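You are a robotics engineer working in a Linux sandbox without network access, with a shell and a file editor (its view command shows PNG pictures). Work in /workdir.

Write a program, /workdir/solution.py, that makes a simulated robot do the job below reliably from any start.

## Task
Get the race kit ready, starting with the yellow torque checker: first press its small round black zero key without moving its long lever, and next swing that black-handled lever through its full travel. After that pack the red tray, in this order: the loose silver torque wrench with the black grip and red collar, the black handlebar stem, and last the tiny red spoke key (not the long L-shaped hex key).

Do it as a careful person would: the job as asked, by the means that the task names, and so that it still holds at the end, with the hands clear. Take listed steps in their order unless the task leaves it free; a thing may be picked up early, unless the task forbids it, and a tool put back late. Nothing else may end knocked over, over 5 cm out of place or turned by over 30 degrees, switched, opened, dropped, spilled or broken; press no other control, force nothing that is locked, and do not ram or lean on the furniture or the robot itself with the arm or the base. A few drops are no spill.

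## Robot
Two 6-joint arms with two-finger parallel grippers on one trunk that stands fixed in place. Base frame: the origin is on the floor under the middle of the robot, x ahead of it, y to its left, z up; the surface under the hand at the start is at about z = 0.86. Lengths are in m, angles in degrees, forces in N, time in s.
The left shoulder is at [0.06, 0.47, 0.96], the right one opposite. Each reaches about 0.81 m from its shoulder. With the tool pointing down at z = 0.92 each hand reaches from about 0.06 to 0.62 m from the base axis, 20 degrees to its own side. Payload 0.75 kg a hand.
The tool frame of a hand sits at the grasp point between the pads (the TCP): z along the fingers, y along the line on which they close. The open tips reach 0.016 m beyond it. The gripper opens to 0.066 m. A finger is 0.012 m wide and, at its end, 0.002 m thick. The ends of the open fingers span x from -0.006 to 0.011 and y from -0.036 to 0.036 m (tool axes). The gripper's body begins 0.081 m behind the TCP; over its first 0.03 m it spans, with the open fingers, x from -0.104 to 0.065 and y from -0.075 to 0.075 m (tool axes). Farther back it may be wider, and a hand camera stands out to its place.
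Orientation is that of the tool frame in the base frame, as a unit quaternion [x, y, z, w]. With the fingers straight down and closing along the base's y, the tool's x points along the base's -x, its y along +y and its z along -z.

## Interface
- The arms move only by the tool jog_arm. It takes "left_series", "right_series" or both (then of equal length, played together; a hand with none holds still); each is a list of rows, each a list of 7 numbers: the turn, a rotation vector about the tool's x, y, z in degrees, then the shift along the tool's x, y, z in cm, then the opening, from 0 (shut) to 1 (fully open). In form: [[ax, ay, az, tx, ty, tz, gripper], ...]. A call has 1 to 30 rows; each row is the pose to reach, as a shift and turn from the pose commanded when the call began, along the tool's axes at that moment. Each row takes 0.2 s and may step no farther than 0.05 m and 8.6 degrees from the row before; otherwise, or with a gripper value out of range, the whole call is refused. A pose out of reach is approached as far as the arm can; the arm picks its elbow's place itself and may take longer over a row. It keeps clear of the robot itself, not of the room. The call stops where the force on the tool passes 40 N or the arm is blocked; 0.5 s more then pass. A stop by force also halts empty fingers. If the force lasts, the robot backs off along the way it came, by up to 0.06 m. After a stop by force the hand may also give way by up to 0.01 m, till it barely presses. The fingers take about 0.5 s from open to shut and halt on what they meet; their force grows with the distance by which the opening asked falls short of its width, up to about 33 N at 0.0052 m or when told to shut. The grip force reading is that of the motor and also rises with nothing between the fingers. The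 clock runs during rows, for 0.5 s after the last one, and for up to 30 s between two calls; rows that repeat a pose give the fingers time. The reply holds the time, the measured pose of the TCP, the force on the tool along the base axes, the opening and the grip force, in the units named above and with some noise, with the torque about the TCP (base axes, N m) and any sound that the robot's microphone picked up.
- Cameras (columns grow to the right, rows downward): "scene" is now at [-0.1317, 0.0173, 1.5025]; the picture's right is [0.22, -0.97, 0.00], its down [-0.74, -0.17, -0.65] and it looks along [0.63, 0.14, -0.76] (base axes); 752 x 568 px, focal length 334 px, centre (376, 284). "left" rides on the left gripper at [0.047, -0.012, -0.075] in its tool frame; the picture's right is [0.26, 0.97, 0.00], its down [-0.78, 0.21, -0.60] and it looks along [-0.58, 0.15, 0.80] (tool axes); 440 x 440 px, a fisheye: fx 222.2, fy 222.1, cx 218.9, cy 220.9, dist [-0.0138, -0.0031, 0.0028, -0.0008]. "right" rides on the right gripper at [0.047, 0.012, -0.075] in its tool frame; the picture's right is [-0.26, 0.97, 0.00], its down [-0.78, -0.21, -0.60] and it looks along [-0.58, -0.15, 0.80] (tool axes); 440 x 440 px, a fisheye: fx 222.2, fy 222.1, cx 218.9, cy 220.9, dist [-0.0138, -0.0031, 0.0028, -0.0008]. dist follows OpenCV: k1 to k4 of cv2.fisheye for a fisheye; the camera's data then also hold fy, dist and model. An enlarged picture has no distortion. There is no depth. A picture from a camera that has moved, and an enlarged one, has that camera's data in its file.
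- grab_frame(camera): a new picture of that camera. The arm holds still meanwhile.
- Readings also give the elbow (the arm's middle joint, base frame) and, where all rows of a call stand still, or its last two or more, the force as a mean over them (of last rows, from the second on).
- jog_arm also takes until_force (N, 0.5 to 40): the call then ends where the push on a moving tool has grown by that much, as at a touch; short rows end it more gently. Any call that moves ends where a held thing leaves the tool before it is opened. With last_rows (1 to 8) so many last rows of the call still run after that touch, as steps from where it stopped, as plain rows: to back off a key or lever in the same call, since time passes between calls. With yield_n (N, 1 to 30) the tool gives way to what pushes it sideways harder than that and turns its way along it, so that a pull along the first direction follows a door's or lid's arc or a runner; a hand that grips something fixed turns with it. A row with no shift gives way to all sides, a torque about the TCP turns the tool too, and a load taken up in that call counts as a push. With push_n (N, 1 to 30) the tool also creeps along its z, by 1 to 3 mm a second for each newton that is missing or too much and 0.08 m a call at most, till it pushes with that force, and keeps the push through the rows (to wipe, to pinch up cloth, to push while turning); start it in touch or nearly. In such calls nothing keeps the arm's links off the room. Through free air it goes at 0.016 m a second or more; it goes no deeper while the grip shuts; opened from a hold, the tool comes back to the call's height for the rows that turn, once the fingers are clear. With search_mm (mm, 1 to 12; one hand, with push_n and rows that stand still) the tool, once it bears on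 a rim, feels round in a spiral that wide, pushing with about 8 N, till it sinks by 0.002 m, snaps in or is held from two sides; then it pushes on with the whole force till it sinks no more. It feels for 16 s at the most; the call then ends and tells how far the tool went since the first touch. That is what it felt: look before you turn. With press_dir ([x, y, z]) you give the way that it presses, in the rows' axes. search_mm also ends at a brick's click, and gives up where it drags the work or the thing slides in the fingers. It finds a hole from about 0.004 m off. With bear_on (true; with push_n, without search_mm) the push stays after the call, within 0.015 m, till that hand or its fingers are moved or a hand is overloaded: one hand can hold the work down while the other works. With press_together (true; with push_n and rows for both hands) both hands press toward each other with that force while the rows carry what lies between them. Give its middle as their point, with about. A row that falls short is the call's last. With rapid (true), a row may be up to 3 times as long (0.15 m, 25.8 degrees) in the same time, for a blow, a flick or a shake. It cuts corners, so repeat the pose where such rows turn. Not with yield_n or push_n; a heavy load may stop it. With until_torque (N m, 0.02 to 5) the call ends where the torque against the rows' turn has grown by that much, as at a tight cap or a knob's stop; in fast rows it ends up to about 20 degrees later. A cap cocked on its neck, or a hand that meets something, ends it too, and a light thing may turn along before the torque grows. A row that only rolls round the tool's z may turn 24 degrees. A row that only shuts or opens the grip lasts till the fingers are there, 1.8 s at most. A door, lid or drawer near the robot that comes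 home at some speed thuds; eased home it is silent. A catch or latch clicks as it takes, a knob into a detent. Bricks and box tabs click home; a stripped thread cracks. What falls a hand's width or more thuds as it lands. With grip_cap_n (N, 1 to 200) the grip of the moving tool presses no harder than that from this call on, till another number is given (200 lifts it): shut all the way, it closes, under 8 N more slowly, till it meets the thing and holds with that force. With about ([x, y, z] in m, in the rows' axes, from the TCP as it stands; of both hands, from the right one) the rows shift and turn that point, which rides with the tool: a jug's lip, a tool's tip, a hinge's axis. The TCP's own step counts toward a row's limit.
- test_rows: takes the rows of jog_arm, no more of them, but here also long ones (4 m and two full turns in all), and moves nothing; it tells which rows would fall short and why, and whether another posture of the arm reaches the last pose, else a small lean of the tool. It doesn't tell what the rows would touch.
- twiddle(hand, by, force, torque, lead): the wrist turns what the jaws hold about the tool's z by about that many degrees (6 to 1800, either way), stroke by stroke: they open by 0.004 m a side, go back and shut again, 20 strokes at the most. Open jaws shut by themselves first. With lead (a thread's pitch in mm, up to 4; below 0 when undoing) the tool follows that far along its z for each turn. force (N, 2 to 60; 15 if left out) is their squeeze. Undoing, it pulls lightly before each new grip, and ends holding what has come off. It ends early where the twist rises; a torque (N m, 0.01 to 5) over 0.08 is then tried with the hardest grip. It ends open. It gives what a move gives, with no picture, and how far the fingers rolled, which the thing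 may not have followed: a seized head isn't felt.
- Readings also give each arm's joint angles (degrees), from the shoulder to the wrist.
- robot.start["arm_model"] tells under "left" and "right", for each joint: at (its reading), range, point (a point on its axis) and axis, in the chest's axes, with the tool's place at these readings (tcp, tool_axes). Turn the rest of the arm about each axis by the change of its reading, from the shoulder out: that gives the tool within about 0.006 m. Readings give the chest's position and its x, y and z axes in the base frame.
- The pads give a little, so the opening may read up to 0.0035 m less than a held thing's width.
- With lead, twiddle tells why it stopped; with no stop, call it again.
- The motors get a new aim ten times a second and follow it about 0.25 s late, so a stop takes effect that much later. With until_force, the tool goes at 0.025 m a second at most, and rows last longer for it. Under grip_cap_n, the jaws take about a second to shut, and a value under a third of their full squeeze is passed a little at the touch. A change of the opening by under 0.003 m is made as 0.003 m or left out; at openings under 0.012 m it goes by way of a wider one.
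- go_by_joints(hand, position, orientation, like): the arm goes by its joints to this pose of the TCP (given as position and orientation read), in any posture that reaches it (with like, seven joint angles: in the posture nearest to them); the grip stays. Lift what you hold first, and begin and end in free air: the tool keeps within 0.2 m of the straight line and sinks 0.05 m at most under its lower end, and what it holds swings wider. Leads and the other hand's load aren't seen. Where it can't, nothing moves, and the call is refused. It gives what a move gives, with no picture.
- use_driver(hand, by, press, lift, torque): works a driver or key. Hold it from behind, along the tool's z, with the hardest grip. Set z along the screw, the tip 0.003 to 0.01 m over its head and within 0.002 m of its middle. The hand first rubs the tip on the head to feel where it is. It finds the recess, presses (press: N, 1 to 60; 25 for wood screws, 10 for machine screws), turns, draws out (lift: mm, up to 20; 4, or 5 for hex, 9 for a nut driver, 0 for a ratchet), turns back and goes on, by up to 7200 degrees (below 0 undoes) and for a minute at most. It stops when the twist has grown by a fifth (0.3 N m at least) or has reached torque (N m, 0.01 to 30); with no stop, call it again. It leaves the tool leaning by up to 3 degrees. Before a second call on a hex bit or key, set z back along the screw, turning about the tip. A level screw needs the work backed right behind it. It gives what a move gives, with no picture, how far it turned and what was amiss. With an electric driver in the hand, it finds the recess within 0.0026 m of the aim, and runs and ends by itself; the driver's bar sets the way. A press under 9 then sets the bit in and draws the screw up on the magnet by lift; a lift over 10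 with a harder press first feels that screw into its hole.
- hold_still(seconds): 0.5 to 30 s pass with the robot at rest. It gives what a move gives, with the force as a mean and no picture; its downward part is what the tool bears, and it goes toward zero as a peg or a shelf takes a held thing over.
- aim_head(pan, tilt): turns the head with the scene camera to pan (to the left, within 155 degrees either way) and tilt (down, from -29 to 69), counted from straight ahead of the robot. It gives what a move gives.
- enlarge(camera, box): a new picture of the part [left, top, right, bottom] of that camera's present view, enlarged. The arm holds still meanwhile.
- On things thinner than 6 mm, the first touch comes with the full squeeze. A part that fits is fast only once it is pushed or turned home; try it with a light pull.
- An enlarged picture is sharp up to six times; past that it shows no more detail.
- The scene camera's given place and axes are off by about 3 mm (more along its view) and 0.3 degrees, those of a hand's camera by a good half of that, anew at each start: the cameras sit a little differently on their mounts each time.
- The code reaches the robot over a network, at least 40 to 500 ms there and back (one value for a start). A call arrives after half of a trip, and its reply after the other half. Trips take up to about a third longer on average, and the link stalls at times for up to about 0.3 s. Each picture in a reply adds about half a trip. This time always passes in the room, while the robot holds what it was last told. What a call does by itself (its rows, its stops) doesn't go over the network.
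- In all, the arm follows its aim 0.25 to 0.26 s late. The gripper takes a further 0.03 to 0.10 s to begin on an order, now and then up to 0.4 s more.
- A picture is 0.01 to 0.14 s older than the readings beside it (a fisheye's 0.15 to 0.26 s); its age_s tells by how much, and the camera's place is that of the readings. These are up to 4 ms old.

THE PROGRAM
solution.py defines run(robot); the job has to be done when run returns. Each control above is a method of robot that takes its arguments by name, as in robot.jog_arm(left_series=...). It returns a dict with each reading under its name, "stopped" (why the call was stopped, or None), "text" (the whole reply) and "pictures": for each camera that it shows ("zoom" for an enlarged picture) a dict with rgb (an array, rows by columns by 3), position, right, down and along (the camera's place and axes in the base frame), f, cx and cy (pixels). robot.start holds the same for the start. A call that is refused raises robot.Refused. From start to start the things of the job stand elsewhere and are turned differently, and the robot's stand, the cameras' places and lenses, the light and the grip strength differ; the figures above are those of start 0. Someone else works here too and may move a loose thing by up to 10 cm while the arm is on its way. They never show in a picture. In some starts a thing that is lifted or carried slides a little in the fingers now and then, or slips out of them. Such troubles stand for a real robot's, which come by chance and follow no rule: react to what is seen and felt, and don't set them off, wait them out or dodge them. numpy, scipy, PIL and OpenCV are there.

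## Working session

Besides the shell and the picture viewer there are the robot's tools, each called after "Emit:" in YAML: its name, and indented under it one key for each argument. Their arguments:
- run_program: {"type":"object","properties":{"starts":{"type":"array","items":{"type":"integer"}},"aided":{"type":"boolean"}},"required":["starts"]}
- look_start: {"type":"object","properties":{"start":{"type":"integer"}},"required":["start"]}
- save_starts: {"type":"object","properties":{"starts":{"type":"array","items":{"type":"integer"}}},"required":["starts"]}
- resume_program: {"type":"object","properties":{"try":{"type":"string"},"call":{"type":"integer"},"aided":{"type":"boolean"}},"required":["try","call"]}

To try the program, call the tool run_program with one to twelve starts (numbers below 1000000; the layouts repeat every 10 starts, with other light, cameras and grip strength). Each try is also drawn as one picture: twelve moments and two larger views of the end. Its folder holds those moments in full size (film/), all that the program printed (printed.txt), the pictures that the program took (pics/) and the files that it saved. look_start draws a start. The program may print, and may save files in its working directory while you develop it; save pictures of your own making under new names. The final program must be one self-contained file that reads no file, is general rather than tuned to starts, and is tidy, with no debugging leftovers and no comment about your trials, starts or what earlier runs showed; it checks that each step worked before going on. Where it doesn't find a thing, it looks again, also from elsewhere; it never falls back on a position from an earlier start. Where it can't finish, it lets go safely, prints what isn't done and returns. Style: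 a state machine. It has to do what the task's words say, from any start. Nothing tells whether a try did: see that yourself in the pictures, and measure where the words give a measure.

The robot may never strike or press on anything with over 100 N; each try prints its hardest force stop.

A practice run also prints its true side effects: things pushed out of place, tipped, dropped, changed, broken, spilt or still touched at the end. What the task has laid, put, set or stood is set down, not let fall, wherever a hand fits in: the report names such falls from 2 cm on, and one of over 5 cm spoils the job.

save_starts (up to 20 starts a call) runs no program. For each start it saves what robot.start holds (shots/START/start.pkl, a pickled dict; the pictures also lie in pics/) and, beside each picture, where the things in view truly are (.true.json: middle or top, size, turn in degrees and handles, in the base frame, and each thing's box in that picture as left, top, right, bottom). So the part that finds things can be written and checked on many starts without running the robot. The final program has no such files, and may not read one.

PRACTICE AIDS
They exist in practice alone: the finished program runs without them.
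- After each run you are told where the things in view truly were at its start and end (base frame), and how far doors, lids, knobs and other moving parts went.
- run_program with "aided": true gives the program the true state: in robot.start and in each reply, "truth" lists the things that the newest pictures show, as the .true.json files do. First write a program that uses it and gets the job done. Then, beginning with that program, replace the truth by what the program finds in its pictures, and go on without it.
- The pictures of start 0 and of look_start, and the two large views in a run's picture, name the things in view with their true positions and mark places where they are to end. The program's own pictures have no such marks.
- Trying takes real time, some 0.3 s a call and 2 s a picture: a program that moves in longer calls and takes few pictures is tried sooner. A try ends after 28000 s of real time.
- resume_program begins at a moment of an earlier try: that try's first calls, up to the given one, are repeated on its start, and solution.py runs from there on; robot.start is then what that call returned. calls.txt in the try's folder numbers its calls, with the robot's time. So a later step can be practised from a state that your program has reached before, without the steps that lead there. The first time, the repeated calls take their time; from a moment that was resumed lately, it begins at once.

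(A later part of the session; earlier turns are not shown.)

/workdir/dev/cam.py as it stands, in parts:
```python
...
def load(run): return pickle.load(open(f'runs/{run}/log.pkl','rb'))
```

```bash
cd /workdir; cat dev/devtools.py dev/e1.py dev/e2.py dev/t8.py dev/truths.py; python3 dev/truths.py | head -80
```

```text
import pickle
class Rec:
    """dev only: records every call"""
    def __init__(s,robot): s.robot=robot; s.start=robot.start; s.Refused=robot.Refused; s.log=[]; s.tag=None
    def __getattr__(s,n):
        def f(**k):
            r=getattr(s.robot,n)(**k); s.log.append((n,s.tag,k,r,None)); return r
        return f
    def save(s): pickle.dump((s.start,s.log),open('log.pkl','wb'))
def tiles(robot):
    c=Camera(robot.grab_frame(camera='scene')['pictures']['scene']); out=[]
    robot.tag='tile'
    for y in(-.3,0,.3):
        uv=c.project([[x,y+dy,.86] for x in(.2,.75) for dy in(-.15,.15)]); lo,hi=uv.min(0),uv.max(0)
        out.append(Camera(robot.enlarge(camera='scene',box=[int(lo[0]),int(lo[1]),int(hi[0]),int(hi[1])])['pictures']['zoom']))
    robot.tag=None
    return out
np.set_printoptions(suppress=True,linewidth=200,precision=1)
def st(a,goal=None,tag=''):
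    r=a.reply; e=offset(a.pose if goal is None else goal,a.pose); l=offset(a.command,a.read)
    print(tag,'t%.1f'%r['clock'],'pos',a.pose[:3,3]*1e3,'err',e[:3]*1e3,np.degrees(e[3:]),'lag',l[:3]*1e3,'F',a.force,'gap %.1f'%(a.gap*1e3),r[a.hand+'_grasp_force'],r['stopped'] or '',{k:v for k,v in r.items() if not k.startswith(('left_','right_','chest','head','clock','text','stopped','pictures','truth')) and 'joints allow' not in k} or '')
def zoom(robot,c,p,w):
    u,v=c.project(p); return robot.enlarge(camera='scene',box=[int(u-w),int(v-w*.75),int(u+w),int(v+w*.75)])
def prep(robot,hands=HANDS):
    A={h:Arm(robot,h) for h in HANDS}
    for a in A.values(): a.swing(frame([.22,.5*a.side,1.12],pointing_down(0)))
    robot.aim_head(pan=0,tilt=48)
    T=tiles(robot); gm=GrainMap(T)
    for h in hands:
        a=A[h]; s=-a.side
        for p,yaw,pi in(([.33,-.38,1.06],-30,0),([.3,-.3,1.02],90,10),([.33,-.1,1.04],30,15)):
            a.swing(frame([p[0],p[1]*s,p[2]],pointing_down(rad(yaw*s),rad(pi)))); a.look(gm)
        a.swing(frame([.22,.5*a.side,1.12],pointing_down(0)))
        print(h,a.calibration.views,np.degrees(a.calibration.state[:6]),a.calibration.state[6:9]*1e3,a.calibration.state[12:15]*1e3)
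    return A,gm,T
def truth(r,n):
    return [t for t in r['truth'] if t['name']==n][0]
def overlay(cam,things,rgb=None,sc=1):
    im=cv2.resize(cam.rgb if rgb is None else rgb,None,fx=sc,fy=sc,interpolation=cv2.INTER_CUBIC)
    for shape,pose in things:
        for part in shape.parts:
            P=apply(pose,part.corners); r=P-cam.eye; f=(r[:,:2]/-np.minimum(r[:,2:],-.005)).astype(np.float32); h=cv2.convexHull(f,returnPoints=False)[:,0]
            Q=np.vstack([np.linspace(P[a],P[b],8) for a,b in zip(h,np.roll(h,-1))])
            if ((Q-cam.eye)@cam.pose[:3,2]).min()<=0 and cam.fisheye is None: continue
            cv2.polylines(im,[np.round(((np.clip(cam.project(Q),-5000,5000)+.5)*sc-.5)*16).astype(np.int32)],True,(0,255,0),1,cv2.LINE_AA,4)
    return im
def savergb(f,im): cv2.imwrite(f,np.ascontiguousarray(im[...,::-1]))
def run(robot):
    robot=Rec(robot)
    try: go(robot)
    finally: robot.save()
def go(robot):
    key=np.array(truth(robot.start,'torque checker zero key')['handles'][0]); piv=np.array(truth(robot.start,'torque checker lever')['pivot'])
    A,gm,T=prep(robot,['right']); a=A['right']
    c=Camera(robot.grab_frame(camera='scene')['pictures']['scene'])
    shots=[]
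    robot.tag='bg'; bg=zoom(robot,c,[.29,-.1,1.08],75)['pictures']['zoom']
    a.swing(frame([.3,-.15,1.08],pointing_down(rad(60),rad(20))))
    base=pointing_down(rad(90),rad(85))
    a.play(straight(a.command,a.calibration.read(frame([.29,-.02,1.08],base))))
    for g,rolls in((1,(-30,0,22,45,68,90,112,135,158,180,225)),(0,(225,135,90,45,0))):
        a.grip(g)
        for roll in rolls:
            a.play(straight(a.command,a.calibration.read(frame([.29,-.02,1.08],base@about(2,rad(roll)))))); a.rest()
            robot.tag='hand'; shots.append((g,roll,a.pose,zoom(robot,c,[.29,-.1,1.08],75)['pictures']['zoom']))
    pickle.dump((bg,shots),open('shape.pkl','wb')); robot.tag=None
    a.play(straight(a.command,a.calibration.read(frame([.3,-.15,1.08],pointing_down(rad(60),rad(20))))))
    R=pointing_down(rad(43),rad(15)); tip=frame(key-R[:,2]*.016,R)
    up=shifted(tip,-R[:,2]*.05); a.swing(up); st(a,up,'hover'); a.look(gm); st(a,up,'looked')
    near=shifted(tip,-R[:,2]*.012); a.slide(near); st(a,near,'near')
    for i in range(3): a.push(offset(a.pose,near)); st(a,near,'fix')
    zoom(robot,c,key,40)
    for i in range(14):
        a.push(np.r_[0,0,-.004,0,0,0]); st(a,tip,'press'); print('    key',[t['now'] for t in a.reply['truth'] if 'zero key' in t['name']])
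        if a.reply['stopped']: break
        if i in (4,9): print([t['now'] for t in zoom(robot,c,key,40).get('truth',[]) if 'zero key' in t['name']])
    zoom(robot,c,key,40)
    a.slide(up); st(a,up,'up'); a.grip(1)
    def lv(ang,dz=0): return lying(piv[0],piv[1],-rad(ang),.945)@frame([0,-.2,dz],pointing_down(rad(90)))
    a.swing(lv(0,.07)); a.slide(lv(0,.005)); st(a,lv(0,.005),'lever'); a.push(offset(a.pose,lv(0,.005))); a.grip(0); st(a,lv(0,.005),'lever')
    for ang in range(4,44,4):
        a.slide(lv(ang,.005)); st(a,lv(ang,.005),'ang%d'%ang); print('    lever',[t['now'] for t in a.reply['truth'] if 'lever' in t['name']])
        if a.reply['stopped']: break
    zoom(robot,c,lv(15)[:3,3],90)
    a.slide(lv(30,.005)); a.grip(1); st(a,None,'open'); a.slide(lv(30,.08)); a.rest(2)
    zoom(robot,c,lv(15)[:3,3],90)
def run(robot):
    robot=Rec(robot)
    A={h:Arm(robot,h) for h in HANDS}
    for a in A.values(): a.swing(frame([.22,.5*a.side,1.12],pointing_down(0)))
    robot.aim_head(pan=0,tilt=48); tiles(robot); robot.save()
import sys,time,json; sys.path.insert(0,'/workdir')
from solution import *
def tr(s):
    T={}
    for c in('scene','left','right'):
        for t in json.load(open(f'shots/{s%10}/pics/000_{c}.true.json'))['things']: T[t['name']]=t
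    return T
for run_ in sys.argv[1:] if __name__=="__main__" else []:
    st_,log=pickle.load(open(f'{run_}/log.pkl','rb')); T=tr(int(run_.split('start')[1]))
    cams=[Camera(r['pictures']['zoom']) for n,t,k,r,c in log if t=='tile'][:3]; S=Sight(cams); known=[]; t0=time.time(); out=run_[-8:]
    for sh,n in((CHECKER_AT_REST,"torque checker lever"),(TRAY,'red race tray'),(WRENCH,'torque wrench'),(STEM,'stem'),(SPOKE_KEY,'spoke key')):
        p,q,v=find(sh,S,known,(.2,-.48),(.68,.48)); known.append((sh,p))
        if 0:
            l=fit(LEVER,p,[S],known,(5,),p); known.append((LEVER,l[0])); out+=' L%.1f q%.2f'%(np.degrees(heading(l[0])),l[1])
        c=T[n].get('pivot',T[n]['centre'])
        out+=' | %.1f %.1f y%.1f q%.2f v%.1f'%(*((p[:2,3]-c[:2])*1e3),0 if sh is SPOKE_KEY else np.degrees(wrapped(heading(p)-rad(T[n].get('yaw',0)),np.pi if sh is TRAY else 2*np.pi)),q,v)
    print(out,'%.1fs'%(time.time()-t0))
if __name__=="__main__": savergb('view/a.png',np.hstack([overlay(c,known,sc=1.2) for c in cams[1::-1]]))
import json,pickle,sys
for s in range(20):
    th={}
    for c in ['scene','left','right']:
        for t in json.load(open(f'shots/{s}/pics/000_{c}.true.json'))['things']:
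            th.setdefault(t['name'],t)
    d=pickle.load(open(f'shots/{s}/start.pkl','rb'))
    print('==',s,d['left_position'],d['right_position'],d['head pan, tilt'],d['pictures']['scene']['position'],d['pictures']['scene']['f'], d['chest position'])
    for n in ['torque checker zero key','torque checker lever','torque wrench','stem','spoke key','red race tray','hex key','microfibre cloth']:
        t=th.get(n)
        if t is None: print('   ',n,'MISSING');continue
        print('   ',n,{k:v for k,v in t.items() if k in('centre','handles','pivot','axis','yaw','tilt','size','shut_open')})
    print('    others',[n for n in th if n not in ['torque checker zero key','torque checker lever','torque wrench','stem','spoke key','red race tray','hex key','microfibre cloth','brake pad','race tray']])
== 0 [0.3009, 0.4703, 1.1671] [0.2689, -0.109, 1.1713] [12.9, 49.8] [-0.1317  0.0173  1.5025] 333.5 [-0.0, -0.0001, 0.9601]
    torque checker zero key {'centre': [0.48, -0.078, 0.925], 'handles': [[0.48, -0.078, 0.93]], 'axis': [0.0, 0.0, -1.0], 'shut_open': [0.0, 0.004]}
    torque checker lever {'centre': [0.535, -0.168, 0.945], 'handles': [[0.535, -0.24, 0.946]], 'axis': [0.0, 0.0, -1.0], 'pivot': [0.535, -0.04, 0.922], 'shut_open': [0.0, 30.0]}
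    torque wrench {'centre': [0.384, -0.199, 0.875], 'size': [0.258, 0.031, 0.031], 'yaw': 151.0, 'tilt': 0}
    stem {'centre': [0.561, 0.118, 0.88], 'size': [0.149, 0.044, 0.04], 'yaw': 102.0, 'tilt': 0}
    spoke key {'centre': [0.394, -0.062, 0.867], 'size': [0.038, 0.028, 0.012], 'yaw': -134.0, 'tilt': 3}
    red race tray {'centre': [0.36, 0.2, 0.885], 'size': [0.3, 0.22, 0.05], 'yaw': 0.0, 'tilt': 0}
    hex key {'centre': [0.571, 0.315, 0.869], 'size': [0.15, 0.084, 0.018], 'yaw': -80.0, 'tilt': 0}
    microfibre cloth {'centre': [0.308, -0.043, 0.861]}
    others []
== 1 [0.2691, 0.1095, 1.172] [0.2587, -0.1312, 1.1719] [-6.9, 53.7] [-0.134  -0.0088  1.4973] 336.2 [-0.0002, -0.0, 0.9602]
    torque checker zero key {'centre': [0.48, -0.078, 0.925], 'handles': [[0.48, -0.078, 0.93]], 'axis': [0.0, 0.0, -1.0], 'shut_open': [0.0, 0.004]}
    torque checker lever {'centre': [0.535, -0.168, 0.945], 'handles': [[0.535, -0.24, 0.946]], 'axis': [0.0, 0.0, -1.0], 'pivot': [0.535, -0.04, 0.922], 'shut_open': [0.0, 30.0]}
    torque wrench {'centre': [0.327, -0.153, 0.876], 'size': [0.258, 0.031, 0.031], 'yaw': 102.0, 'tilt': 0}
    stem {'centre': [0.535, 0.059, 0.88], 'size': [0.149, 0.044, 0.04], 'yaw': 0.0, 'tilt': 0}
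    spoke key {'centre': [0.405, -0.187, 0.866], 'size': [0.038, 0.028, 0.012], 'yaw': 45.0, 'tilt': 0}
    red race tray {'centre': [0.36, 0.2, 0.885], 'size': [0.3, 0.22, 0.05], 'yaw': 0.0, 'tilt': 0}
    hex key MISSING
    microfibre cloth {'centre': [0.308, -0.043, 0.861]}
    others []
== 2 [0.2647, 0.1197, 1.172] [0.2987, -0.1906, 1.1716] [-6.3, 35.7] [-0.1199 -0.0095  1.5228] 280.7 [0.0001, -0.0002, 0.96]
    torque checker zero key {'centre': [0.53, -0.078, 0.925], 'handles': [[0.53, -0.078, 0.93]], 'axis': [0.0, 0.0, -1.0], 'shut_open': [0.0, 0.004]}
    torque checker lever {'centre': [0.585, -0.168, 0.945], 'handles': [[0.585, -0.24, 0.946]], 'axis': [0.0, 0.0, -1.0], 'pivot': [0.585, -0.04, 0.922], 'shut_open': [0.0, 30.0]}
    torque wrench {'centre': [0.332, -0.183, 0.876], 'size': [0.258, 0.031, 0.031], 'yaw': -83.0, 'tilt': 0}
    stem {'centre': [0.585, 0.059, 0.88], 'size': [0.149, 0.044, 0.04], 'yaw': 0.0, 'tilt': 0}
    spoke key {'centre': [0.518, -0.169, 0.866], 'size': [0.038, 0.028, 0.012], 'yaw': -57.0, 'tilt': 0}
    red race tray {'centre': [0.41, 0.2, 0.885], 'size': [0.3, 0.22, 0.05], 'yaw': 0.0, 'tilt': 0}
    hex key MISSING
    microfibre cloth {'centre': [0.358, -0.043, 0.861]}
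    others []
== 3 [0.3007, 0.4703, 1.1688] [0.2563, -0.1371, 1.1721] [-5.7, 42.5] [-0.1242 -0.0083  1.5126] 380.2 [-0.0, -0.0002, 0.9601]
    torque checker zero key {'centre': [0.48, -0.078, 0.925], 'handles': [[0.48, -0.078, 0.93]], 'axis': [0.0, 0.0, -1.0], 'shut_open': [0.0, 0.004]}
    torque checker lever {'centre': [0.535, -0.168, 0.945], 'handles': [[0.535, -0.24, 0.946]], 'axis': [0.0, 0.0, -1.0], 'pivot': [0.535, -0.04, 0.922], 'shut_open': [0.0, 30.0]}
    torque wrench {'centre': [0.284, -0.177, 0.876], 'size': [0.258, 0.031, 0.031], 'yaw': 108.0, 'tilt': 1}
    stem {'centre': [0.535, 0.059, 0.88], 'size': [0.149, 0.044, 0.04], 'yaw': 0.0, 'tilt': 0}
    spoke key {'centre': [0.472, -0.147, 0.866], 'size': [0.038, 0.028, 0.012], 'yaw': -94.0, 'tilt': 0}
    red race tray {'centre': [0.36, 0.2, 0.885], 'size': [0.3, 0.22, 0.05], 'yaw': 0.0, 'tilt': 0}
    hex key {'centre': [0.571, 0.315, 0.869], 'size': [0.15, 0.084, 0.018], 'yaw': -80.0, 'tilt': 0}
    microfibre cloth {'centre': [0.308, -0.043, 0.861]}
    others []
== 4 [0.3006, 0.47, 1.1667] [0.2654, -0.117, 1.1711] [-9.1, 48.8] [-0.1299 -0.0123  1.5037] 365.0 [0.0003, 0.0001, 0.96]
    torque checker zero key {'centre': [0.48, -0.078, 0.925], 'handles': [[0.48, -0.078, 0.93]], 'axis': [0.0, 0.0, -1.0], 'shut_open': [0.0, 0.004]}
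    torque checker lever {'centre': [0.535, -0.168, 0.945], 'handles': [[0.535, -0.24, 0.946]], 'axis': [0.0, 0.0, -1.0], 'pivot': [0.535, -0.04, 0.922], 'shut_open': [0.0, 30.0]}
    torque wrench {'centre': [0.3, -0.241, 0.876], 'size': [0.258, 0.031, 0.031], 'yaw': 90.0, 'tilt': 0}
    stem {'centre': [0.535, 0.059, 0.88], 'size': [0.149, 0.044, 0.04], 'yaw': 0.0, 'tilt': 0}
    spoke key {'centre': [0.4, -0.1, 0.867], 'size': [0.038, 0.028, 0.012], 'yaw': 0.0, 'tilt': 2}
    red race tray {'centre': [0.36, 0.2, 0.885], 'size': [0.3, 0.22, 0.05], 'yaw': 0.0, 'tilt': 0}
    hex key {'centre': [0.571, 0.315, 0.869], 'size': [0.15, 0.084, 0.018], 'yaw': -80.0, 'tilt': 0}
    microfibre cloth {'centre': [0.308, -0.043, 0.861]}
    others []
== 5 [0.3004, 0.4703, 1.167] [0.2657, -0.1164, 1.1711] [-10.2, 50.2] [-0.1314 -0.0136  1.5019] 317.9 [0.0, -0.0001, 0.96]
    torque checker zero key {'centre': [0.48, -0.078, 0.925], 'handles': [[0.48, -0.078, 0.93]], 'axis': [0.0, 0.0, -1.0], 'shut_open': [0.0, 0.004]}
    torque checker lever {'centre': [0.535, -0.168, 0.945], 'handles': [[0.535, -0.24, 0.946]], 'axis': [0.0, 0.0, -1.0], 'pivot': [0.535, -0.04, 0.922], 'shut_open': [0.0, 30.0]}
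    torque wrench {'centre': [0.368, -0.279, 0.875], 'size': [0.258, 0.031, 0.031], 'yaw': -160.0, 'tilt': 0}
    stem {'centre': [0.535, 0.059, 0.88], 'size': [0.149, 0.044, 0.04], 'yaw': 0.0, 'tilt': 0}
    spoke key {'centre': [0.373, -0.127, 0.867], 'size': [0.038, 0.028, 0.012], 'yaw': 168.0, 'tilt': 3}
    red race tray {'centre': [0.328, 0.208, 0.885], 'size': [0.3, 0.22, 0.05], 'yaw': 91.0, 'tilt': 0}
    hex key {'centre': [0.571, 0.315, 0.869], 'size': [0.15, 0.084, 0.018], 'yaw': -80.0, 'tilt': 0}
    microfibre cloth {'centre': [0.308, -0.043, 0.861]}
    others []
== 6 [0.3001, 0.47, 1.1708] [0.2542, -0.141, 1.1722] [-5.4, 46.2] [-0.127  -0.0075  1.5074] 292.0 [0.0001, 0.0, 0.9601]
    torque checker zero key {'centre': [0.48, -0.078, 0.925], 'handles': [[0.48, -0.078, 0.93]], 'axis': [0.0, 0.0, -1.0], 'shut_open': [0.0, 0.004]}
    torque checker lever {'centre': [0.535, -0.168, 0.945], 'handles': [[0.535, -0.24, 0.946]], 'axis': [0.0, 0.0, -1.0], 'pivot': [0.535, -0.04, 0.922], 'shut_open': [0.0, 30.0]}
    torque wrench {'centre': [0.375, -0.178, 0.875], 'size': [0.258, 0.031, 0.031], 'yaw': -173.0, 'tilt': 0}
    stem {'centre': [0.535, 0.059, 0.88], 'size': [0.149, 0.044, 0.04], 'yaw': 0.0, 'tilt': 0}
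    spoke key {'centre': [0.397, 0.005, 0.867], 'size': [0.038, 0.028, 0.012], 'yaw': -125.0, 'tilt': 2}
    red race tray {'centre': [0.36, 0.2, 0.885], 'size': [0.3, 0.22, 0.05], 'yaw': 0.0, 'tilt': 0}
    hex key {'centre': [0.571, 0.315, 0.869], 'size': [0.15, 0.084, 0.018], 'yaw': -80.0, 'tilt': 0}
    microfibre cloth {'centre': [0.308, -0.043, 0.861]}
    others []
== 7 [0.2741, 0.0978, 1.1709] [0.2628, -0.1235, 1.1713] [1.4, 56.2] [-0.1362  0.0018  1.494 ] 287.0 [0.0, -0.0001, 0.96]
    torque checker zero key {'centre': [0.48, -0.078, 0.925], 'handles': [[0.48, -0.078, 0.93]], 'axis': [0.0, 0.0, -1.0], 'shut_open': [0.0, 0.004]}
    torque checker lever {'centre': [0.535, -0.168, 0.945], 'handles': [[0.535, -0.24, 0.946]], 'axis': [0.0, 0.0, -1.0], 'pivot': [0.535, -0.04, 0.922], 'shut_open': [0.0, 30.0]}
    torque wrench {'centre': [0.39, -0.259, 0.875], 'size': [0.258, 0.031, 0.031], 'yaw': -176.0, 'tilt': 0}
    stem {'centre': [0.535, 0.059, 0.88], 'size': [0.149, 0.044, 0.04], 'yaw': 0.0, 'tilt': 0}
    spoke key {'centre': [0.412, -0.194, 0.866], 'size': [0.038, 0.028, 0.012], 'yaw': 28.0, 'tilt': 0}
    red race tray {'centre': [0.36, 0.2, 0.885], 'size': [0.3, 0.22, 0.05], 'yaw': 0.0, 'tilt': 0}
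    hex key MISSING
    microfibre cloth {'centre': [0.308, -0.043, 0.861]}
    others []Traceback (most recent call last):
  File "/workdir/dev/truths.py", line 12, in <module>
    print('   ',n,{k:v for k,v in t.items() if k in('centre','handles','pivot','axis','yaw','tilt','size','shut_open')})
    ~~~~~^^^^^^^^^^^^^^^^^^^^^^^^^^^^^^^^^^^^^^^^^^^^^^^^^^^^^^^^^^^^^^^^^^^^^^^^^^^^^^^^^^^^^^^^^^^^^^^^^^^^^^^^^^^^^^^
BrokenPipeError: [Errno 32] Broken pipe
```

View /workdir/start0/pics/000_scene.png

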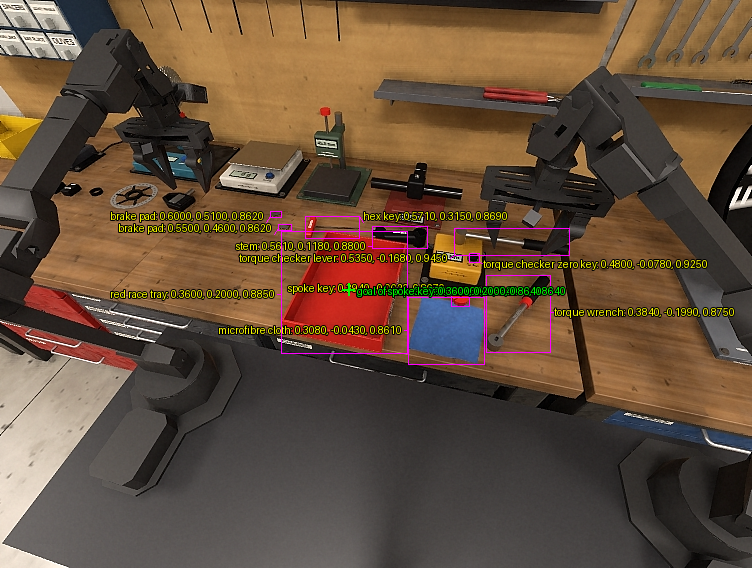

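```bash
cd /workdir; cat runs/004_start4/printed.txt | cut -c1-220 | tail -62
```

```text
right 3 [ 0.2  0.4 -0.4 -1.3 -0.2 -2.9] [2.1 0.2 2.6] [-1.   0.5 -0.1]
hover t117.1 pos [465.2 -89.8 995.7] err [-2.3 -0.2  2. ] [ 0.3 -0.   0.4] lag [-2.3 -0.2  2. ] F [-16.2 -13.6  -6.8] gap 0.0 25.2  
looked t118.5 pos [466.3 -89.6 996.7] err [-1.2  0.   3. ] [ 0.3 -0.1  0.4] lag [-1.8  0.   2.2] F [-15.4 -13.2  -6.3] gap 0.0 25.4  
near t121.3 pos [474.2 -82.4 963.9] err [-0.5  0.5  6.8] [ 0.4 -0.2  0.3] lag [-0.5  0.5  6.8] F [2.3 2.4 6. ] gap 0.0 25.5  
fix t122.6 pos [474.5 -82.3 956.4] err [-0.2  0.6 -0.6] [0.1 0.2 0.3] lag [-0.7  1.1  6.2] F [-0.4  0.   3. ] gap 0.0 25.5  
fix t123.6 pos [474.5 -82.4 956. ] err [-0.2  0.5 -1. ] [0.1 0.3 0.2] lag [-0.9  1.6  5.2] F [-1.4 -1.2  2.8] gap 0.0 25.0  
fix t124.8 pos [476.5 -84.7 954.8] err [ 1.8 -1.8 -2.2] [-0.5 -0.1 -0.8] lag [ 0.9 -0.2  2.9] F [-8.9 -9.1 -2.5] gap 0.0 24.8  
press t126.5 pos [476.2 -84.6 954. ] err [-0.8 -3.8  8.5] [-0.3 -0.2 -0.8] lag [ 0.6 -0.1  6.1] F [3.5 2.9 5.5] gap 0.0 25.4  
    key [-0.0]
press t127.6 pos [475.9 -84.6 950.4] err [-1.1 -3.8  5. ] [-0.3 -0.2 -0.7] lag [ 0.3 -0.1  6.5] F [2.5 2.7 5.2] gap 0.0 25.4  
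    key [-0.0]
press t128.6 pos [475.8 -84.6 948.2] err [-1.1 -3.8  2.7] [-0.3 -0.2 -0.7] lag [ 0.3 -0.1  8.3] F [2.7 1.9 6.6] gap 0.0 25.1  
    key [0.0008]
press t129.7 pos [476.  -84.9 945.4] err [-1.  -4.1 -0.1] [-0.2 -0.3 -0.6] lag [ 0.5 -0.4  9.5] F [ 3.8  3.4 10.5] gap 0.0 24.7  {'heard': 'click'}
    key [0.0035]
press t130.7 pos [476.3 -84.5 944.8] err [-0.7 -3.7 -0.6] [-0.1 -0.4 -0.6] lag [ 0.8  0.  12.9] F [ 3.1  2.8 15.6] gap 0.0 25.1  
    key [0.004]
[0.004]
press t132.3 pos [476.3 -84.6 944.7] err [-0.7 -3.8 -0.7] [ 0.1 -0.7 -0.7] lag [ 0.8 -0.1 16.8] F [ 3.1  3.4 18.5] gap 0.0 24.5  
    key [0.004]
press t133.4 pos [476.4 -84.5 944.6] err [-0.6 -3.7 -0.8] [ 0.2 -0.8 -0.5] lag [ 0.9  0.  20.7] F [ 1.1  0.  20.6] gap 0.0 25.0  
    key [0.004]
press t134.5 pos [476.3 -84.6 944.6] err [-0.7 -3.8 -0.8] [ 0.5 -1.  -0.6] lag [ 0.8 -0.1 24.7] F [-0.3 -0.1 23.6] gap 0.0 24.5  
    key [0.004]
press t135.6 pos [476.4 -84.5 944.5] err [-0.6 -3.7 -0.9] [ 0.7 -1.2 -0.6] lag [ 0.9  0.  28.6] F [-2.3 -3.8 27.2] gap 0.0 24.6  
    key [0.004]
press t136.6 pos [476.4 -84.5 944.4] err [-0.5 -3.6 -1. ] [ 0.7 -1.4 -0.6] lag [ 1.   0.  32.5] F [-4.7 -5.7 29.8] gap 0.0 24.5  
    key [0.004]
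[0.004]
press t138.2 pos [476.4 -84.5 944.4] err [-0.5 -3.6 -1.1] [ 1.1 -1.7 -0.6] lag [ 1.   0.  36.4] F [-5.2 -5.3 33.8] gap 0.0 25.0  
    key [0.004]
press t139.3 pos [476.3 -84.7 944.2] err [-0.7 -3.8 -1.2] [ 1.2 -1.6 -0.6] lag [ 0.9 -0.2 40.3] F [-7.6 -6.6 37.7] gap 0.0 25.6  
    key [0.004]
press t140.6 pos [476.4 -84.3 945.6] err [-0.5 -3.5  0.1] [ 1.3 -1.8 -0.7] lag [0. 0. 0.] F [-8.3 -6.  -2. ] gap 0.4 1.2 stopped in row 1 (right hand): the force on the tool passed its limit at 50 N (the readings are fro
    key [0.0037]
up t143.0 pos [467.5 -90.6 976.7] err [ -0.   -0.9 -17.1] [-1.1  1.1 -0.2] lag [  0.1  -0.9 -17. ] F [ 0.6 -0.4 -8.2] gap 0.0 0.2  {'stops so far': '1, the hardest at 50 N'}
lever t149.6 pos [ 536.7 -238.8  950.2] err [1.7 1.2 0.2] [ 0.2  0.1 -0. ] lag [1.7 1.2 0.2] F [10.4  5.1  4.9] gap 65.9 0.0  {'stops so far': '1, the hardest at 50 N'}
lever t152.5 pos [ 535.1 -240.3  942.7] err [ 0.1 -0.3 -7.3] [ 0.1  0.5 -0.6] lag [ 1.8  1.  -7.1] F [-6.9 -2.1 -2.9] gap 22.6 33.5  {'stops so far': '1, the hardest at 50 N'}
ang4 t153.8 pos [ 525.1 -239.6  942.6] err [ 4.  -0.  -7.4] [ 0.2  0.4 -0.3] lag [ 4.1 -0.  -7.3] F [24.1 11.3  4.6] gap 22.2 32.3  {'stops so far': '1, the hardest at 50 N'}
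    lever [4.6]
ang8 t155.1 pos [ 513.2 -238.4  942.6] err [ 6.1 -0.4 -7.4] [0.1 0.1 0.1] lag [ 6.1 -0.4 -7.4] F [28.3 11.7  3.5] gap 22.2 32.7  {'stops so far': '1, the hardest at 50 N'}
    lever [8.0]
ang12 t156.4 pos [ 501.1 -236.1  942.9] err [ 7.6 -0.5 -7.1] [ 0.3 -0.2  0.5] lag [ 7.7 -0.5 -7.1] F [30.5 14.2  2.7] gap 22.2 33.1  {'stops so far': '1, the hardest at 50 N'}
    lever [11.6]
ang16 t157.8 pos [ 489.2 -233.6  942.7] err [ 9.3 -1.3 -7.3] [ 0.5 -0.7  0.7] lag [ 9.4 -1.3 -7.2] F [31.5 12.9 -0.4] gap 22.2 33.2  {'stops so far': '1, the hardest at 50 N'}
    lever [15.0]
ang20 t159.1 pos [ 478.4 -230.3  942.8] err [11.8 -2.4 -7.2] [ 0.3 -1.   1.3] lag [11.9 -2.4 -7.2] F [36.4 15.4  1.1] gap 22.2 32.7  {'stops so far': '1, the hardest at 50 N'}
    lever [18.2]
ang24 t160.2 pos [ 481.8 -231.5  942.8] err [28.2 -8.8 -7.2] [ 0.2 -1.8  6. ] lag [0. 0. 0.] F [ 1.  -2.1 -1.1] gap 22.2 32.7 stopped in row 2 (right hand): the force on the tool passed its limit at 40 N (the readings ar
    lever [17.2]
open t164.9 pos [ 475.1 -230.2  943.7] err [0. 0. 0.] [0. 0. 0.] lag [ 4.5 -2.3  0.6] F [ 5.8 -2.  -3.8] gap 65.9 0.0  {'stops so far': '3, the hardest at 50 N'}
```

```bash
cd /workdir; python3 - <<'E'
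import pickle,cv2,numpy as np
st,log=pickle.load(open('runs/003_start8/log.pkl','rb'))
T=[r['pictures']['zoom']['rgb'] for n,t,k,r,c in log if t=='tile'][:3]
print([t.shape for t in T],[k for n,t,k,r,c in log if t=='tile'][:3])
h=max(t.shape[0] for t in T)
cv2.imwrite('view/a.png',np.hstack([cv2.copyMakeBorder(t,0,h-t.shape[0],0,4,0) for t in T[::-1]])[...,::-1])
print(st['arm_model']['right'])
E
```

```text
[(568, 752, 3), (568, 752, 3), (568, 752, 3)] [{'camera': 'scene', 'box': [417, 223, 562, 361]}, {'camera': 'scene', 'box': [314, 223, 438, 361]}, {'camera': 'scene', 'box': [190, 223, 336, 360]}]
{'at': [49.03, -0.53, 0.0, 68.62, -0.02, 112.3, 48.82], 'range': [[-175.0, 175.0], [-104.0, 70.0], [0.0, 0.0], [2.0, 178.0], [-175.0, 175.0], [-105.0, 126.0], [-175.0, 175.0]], 'point': [[0.06, -0.47, -0.048], [0.06, -0.47, 0.0], [0.06, -0.47, 0.0], [0.0972, -0.4271, 0.3005], [0.2189, -0.287, 0.3752], [0.2797, -0.217, 0.4125], [0.2793, -0.2175, 0.3077]], 'axis': [[0.0, 0.0, 1.0], [-0.755, 0.6557, 0.0], [0.0, 0.0, 0.0], [-0.755, 0.6557, 0.0], [0.6083, 0.7005, 0.3731], [-0.755, 0.6558, -0.0003], [-0.0043, -0.0054, -1.0]], 'slides': [False, False, False, False, False, False, False], 'tcp': [0.279, -0.218, 0.2127], 'tool_axes': [[-1.0, -0.0027, 0.0035], [-0.0027, 1.0, -0.0054], [-0.0035, -0.0054, -1.0]]}
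```

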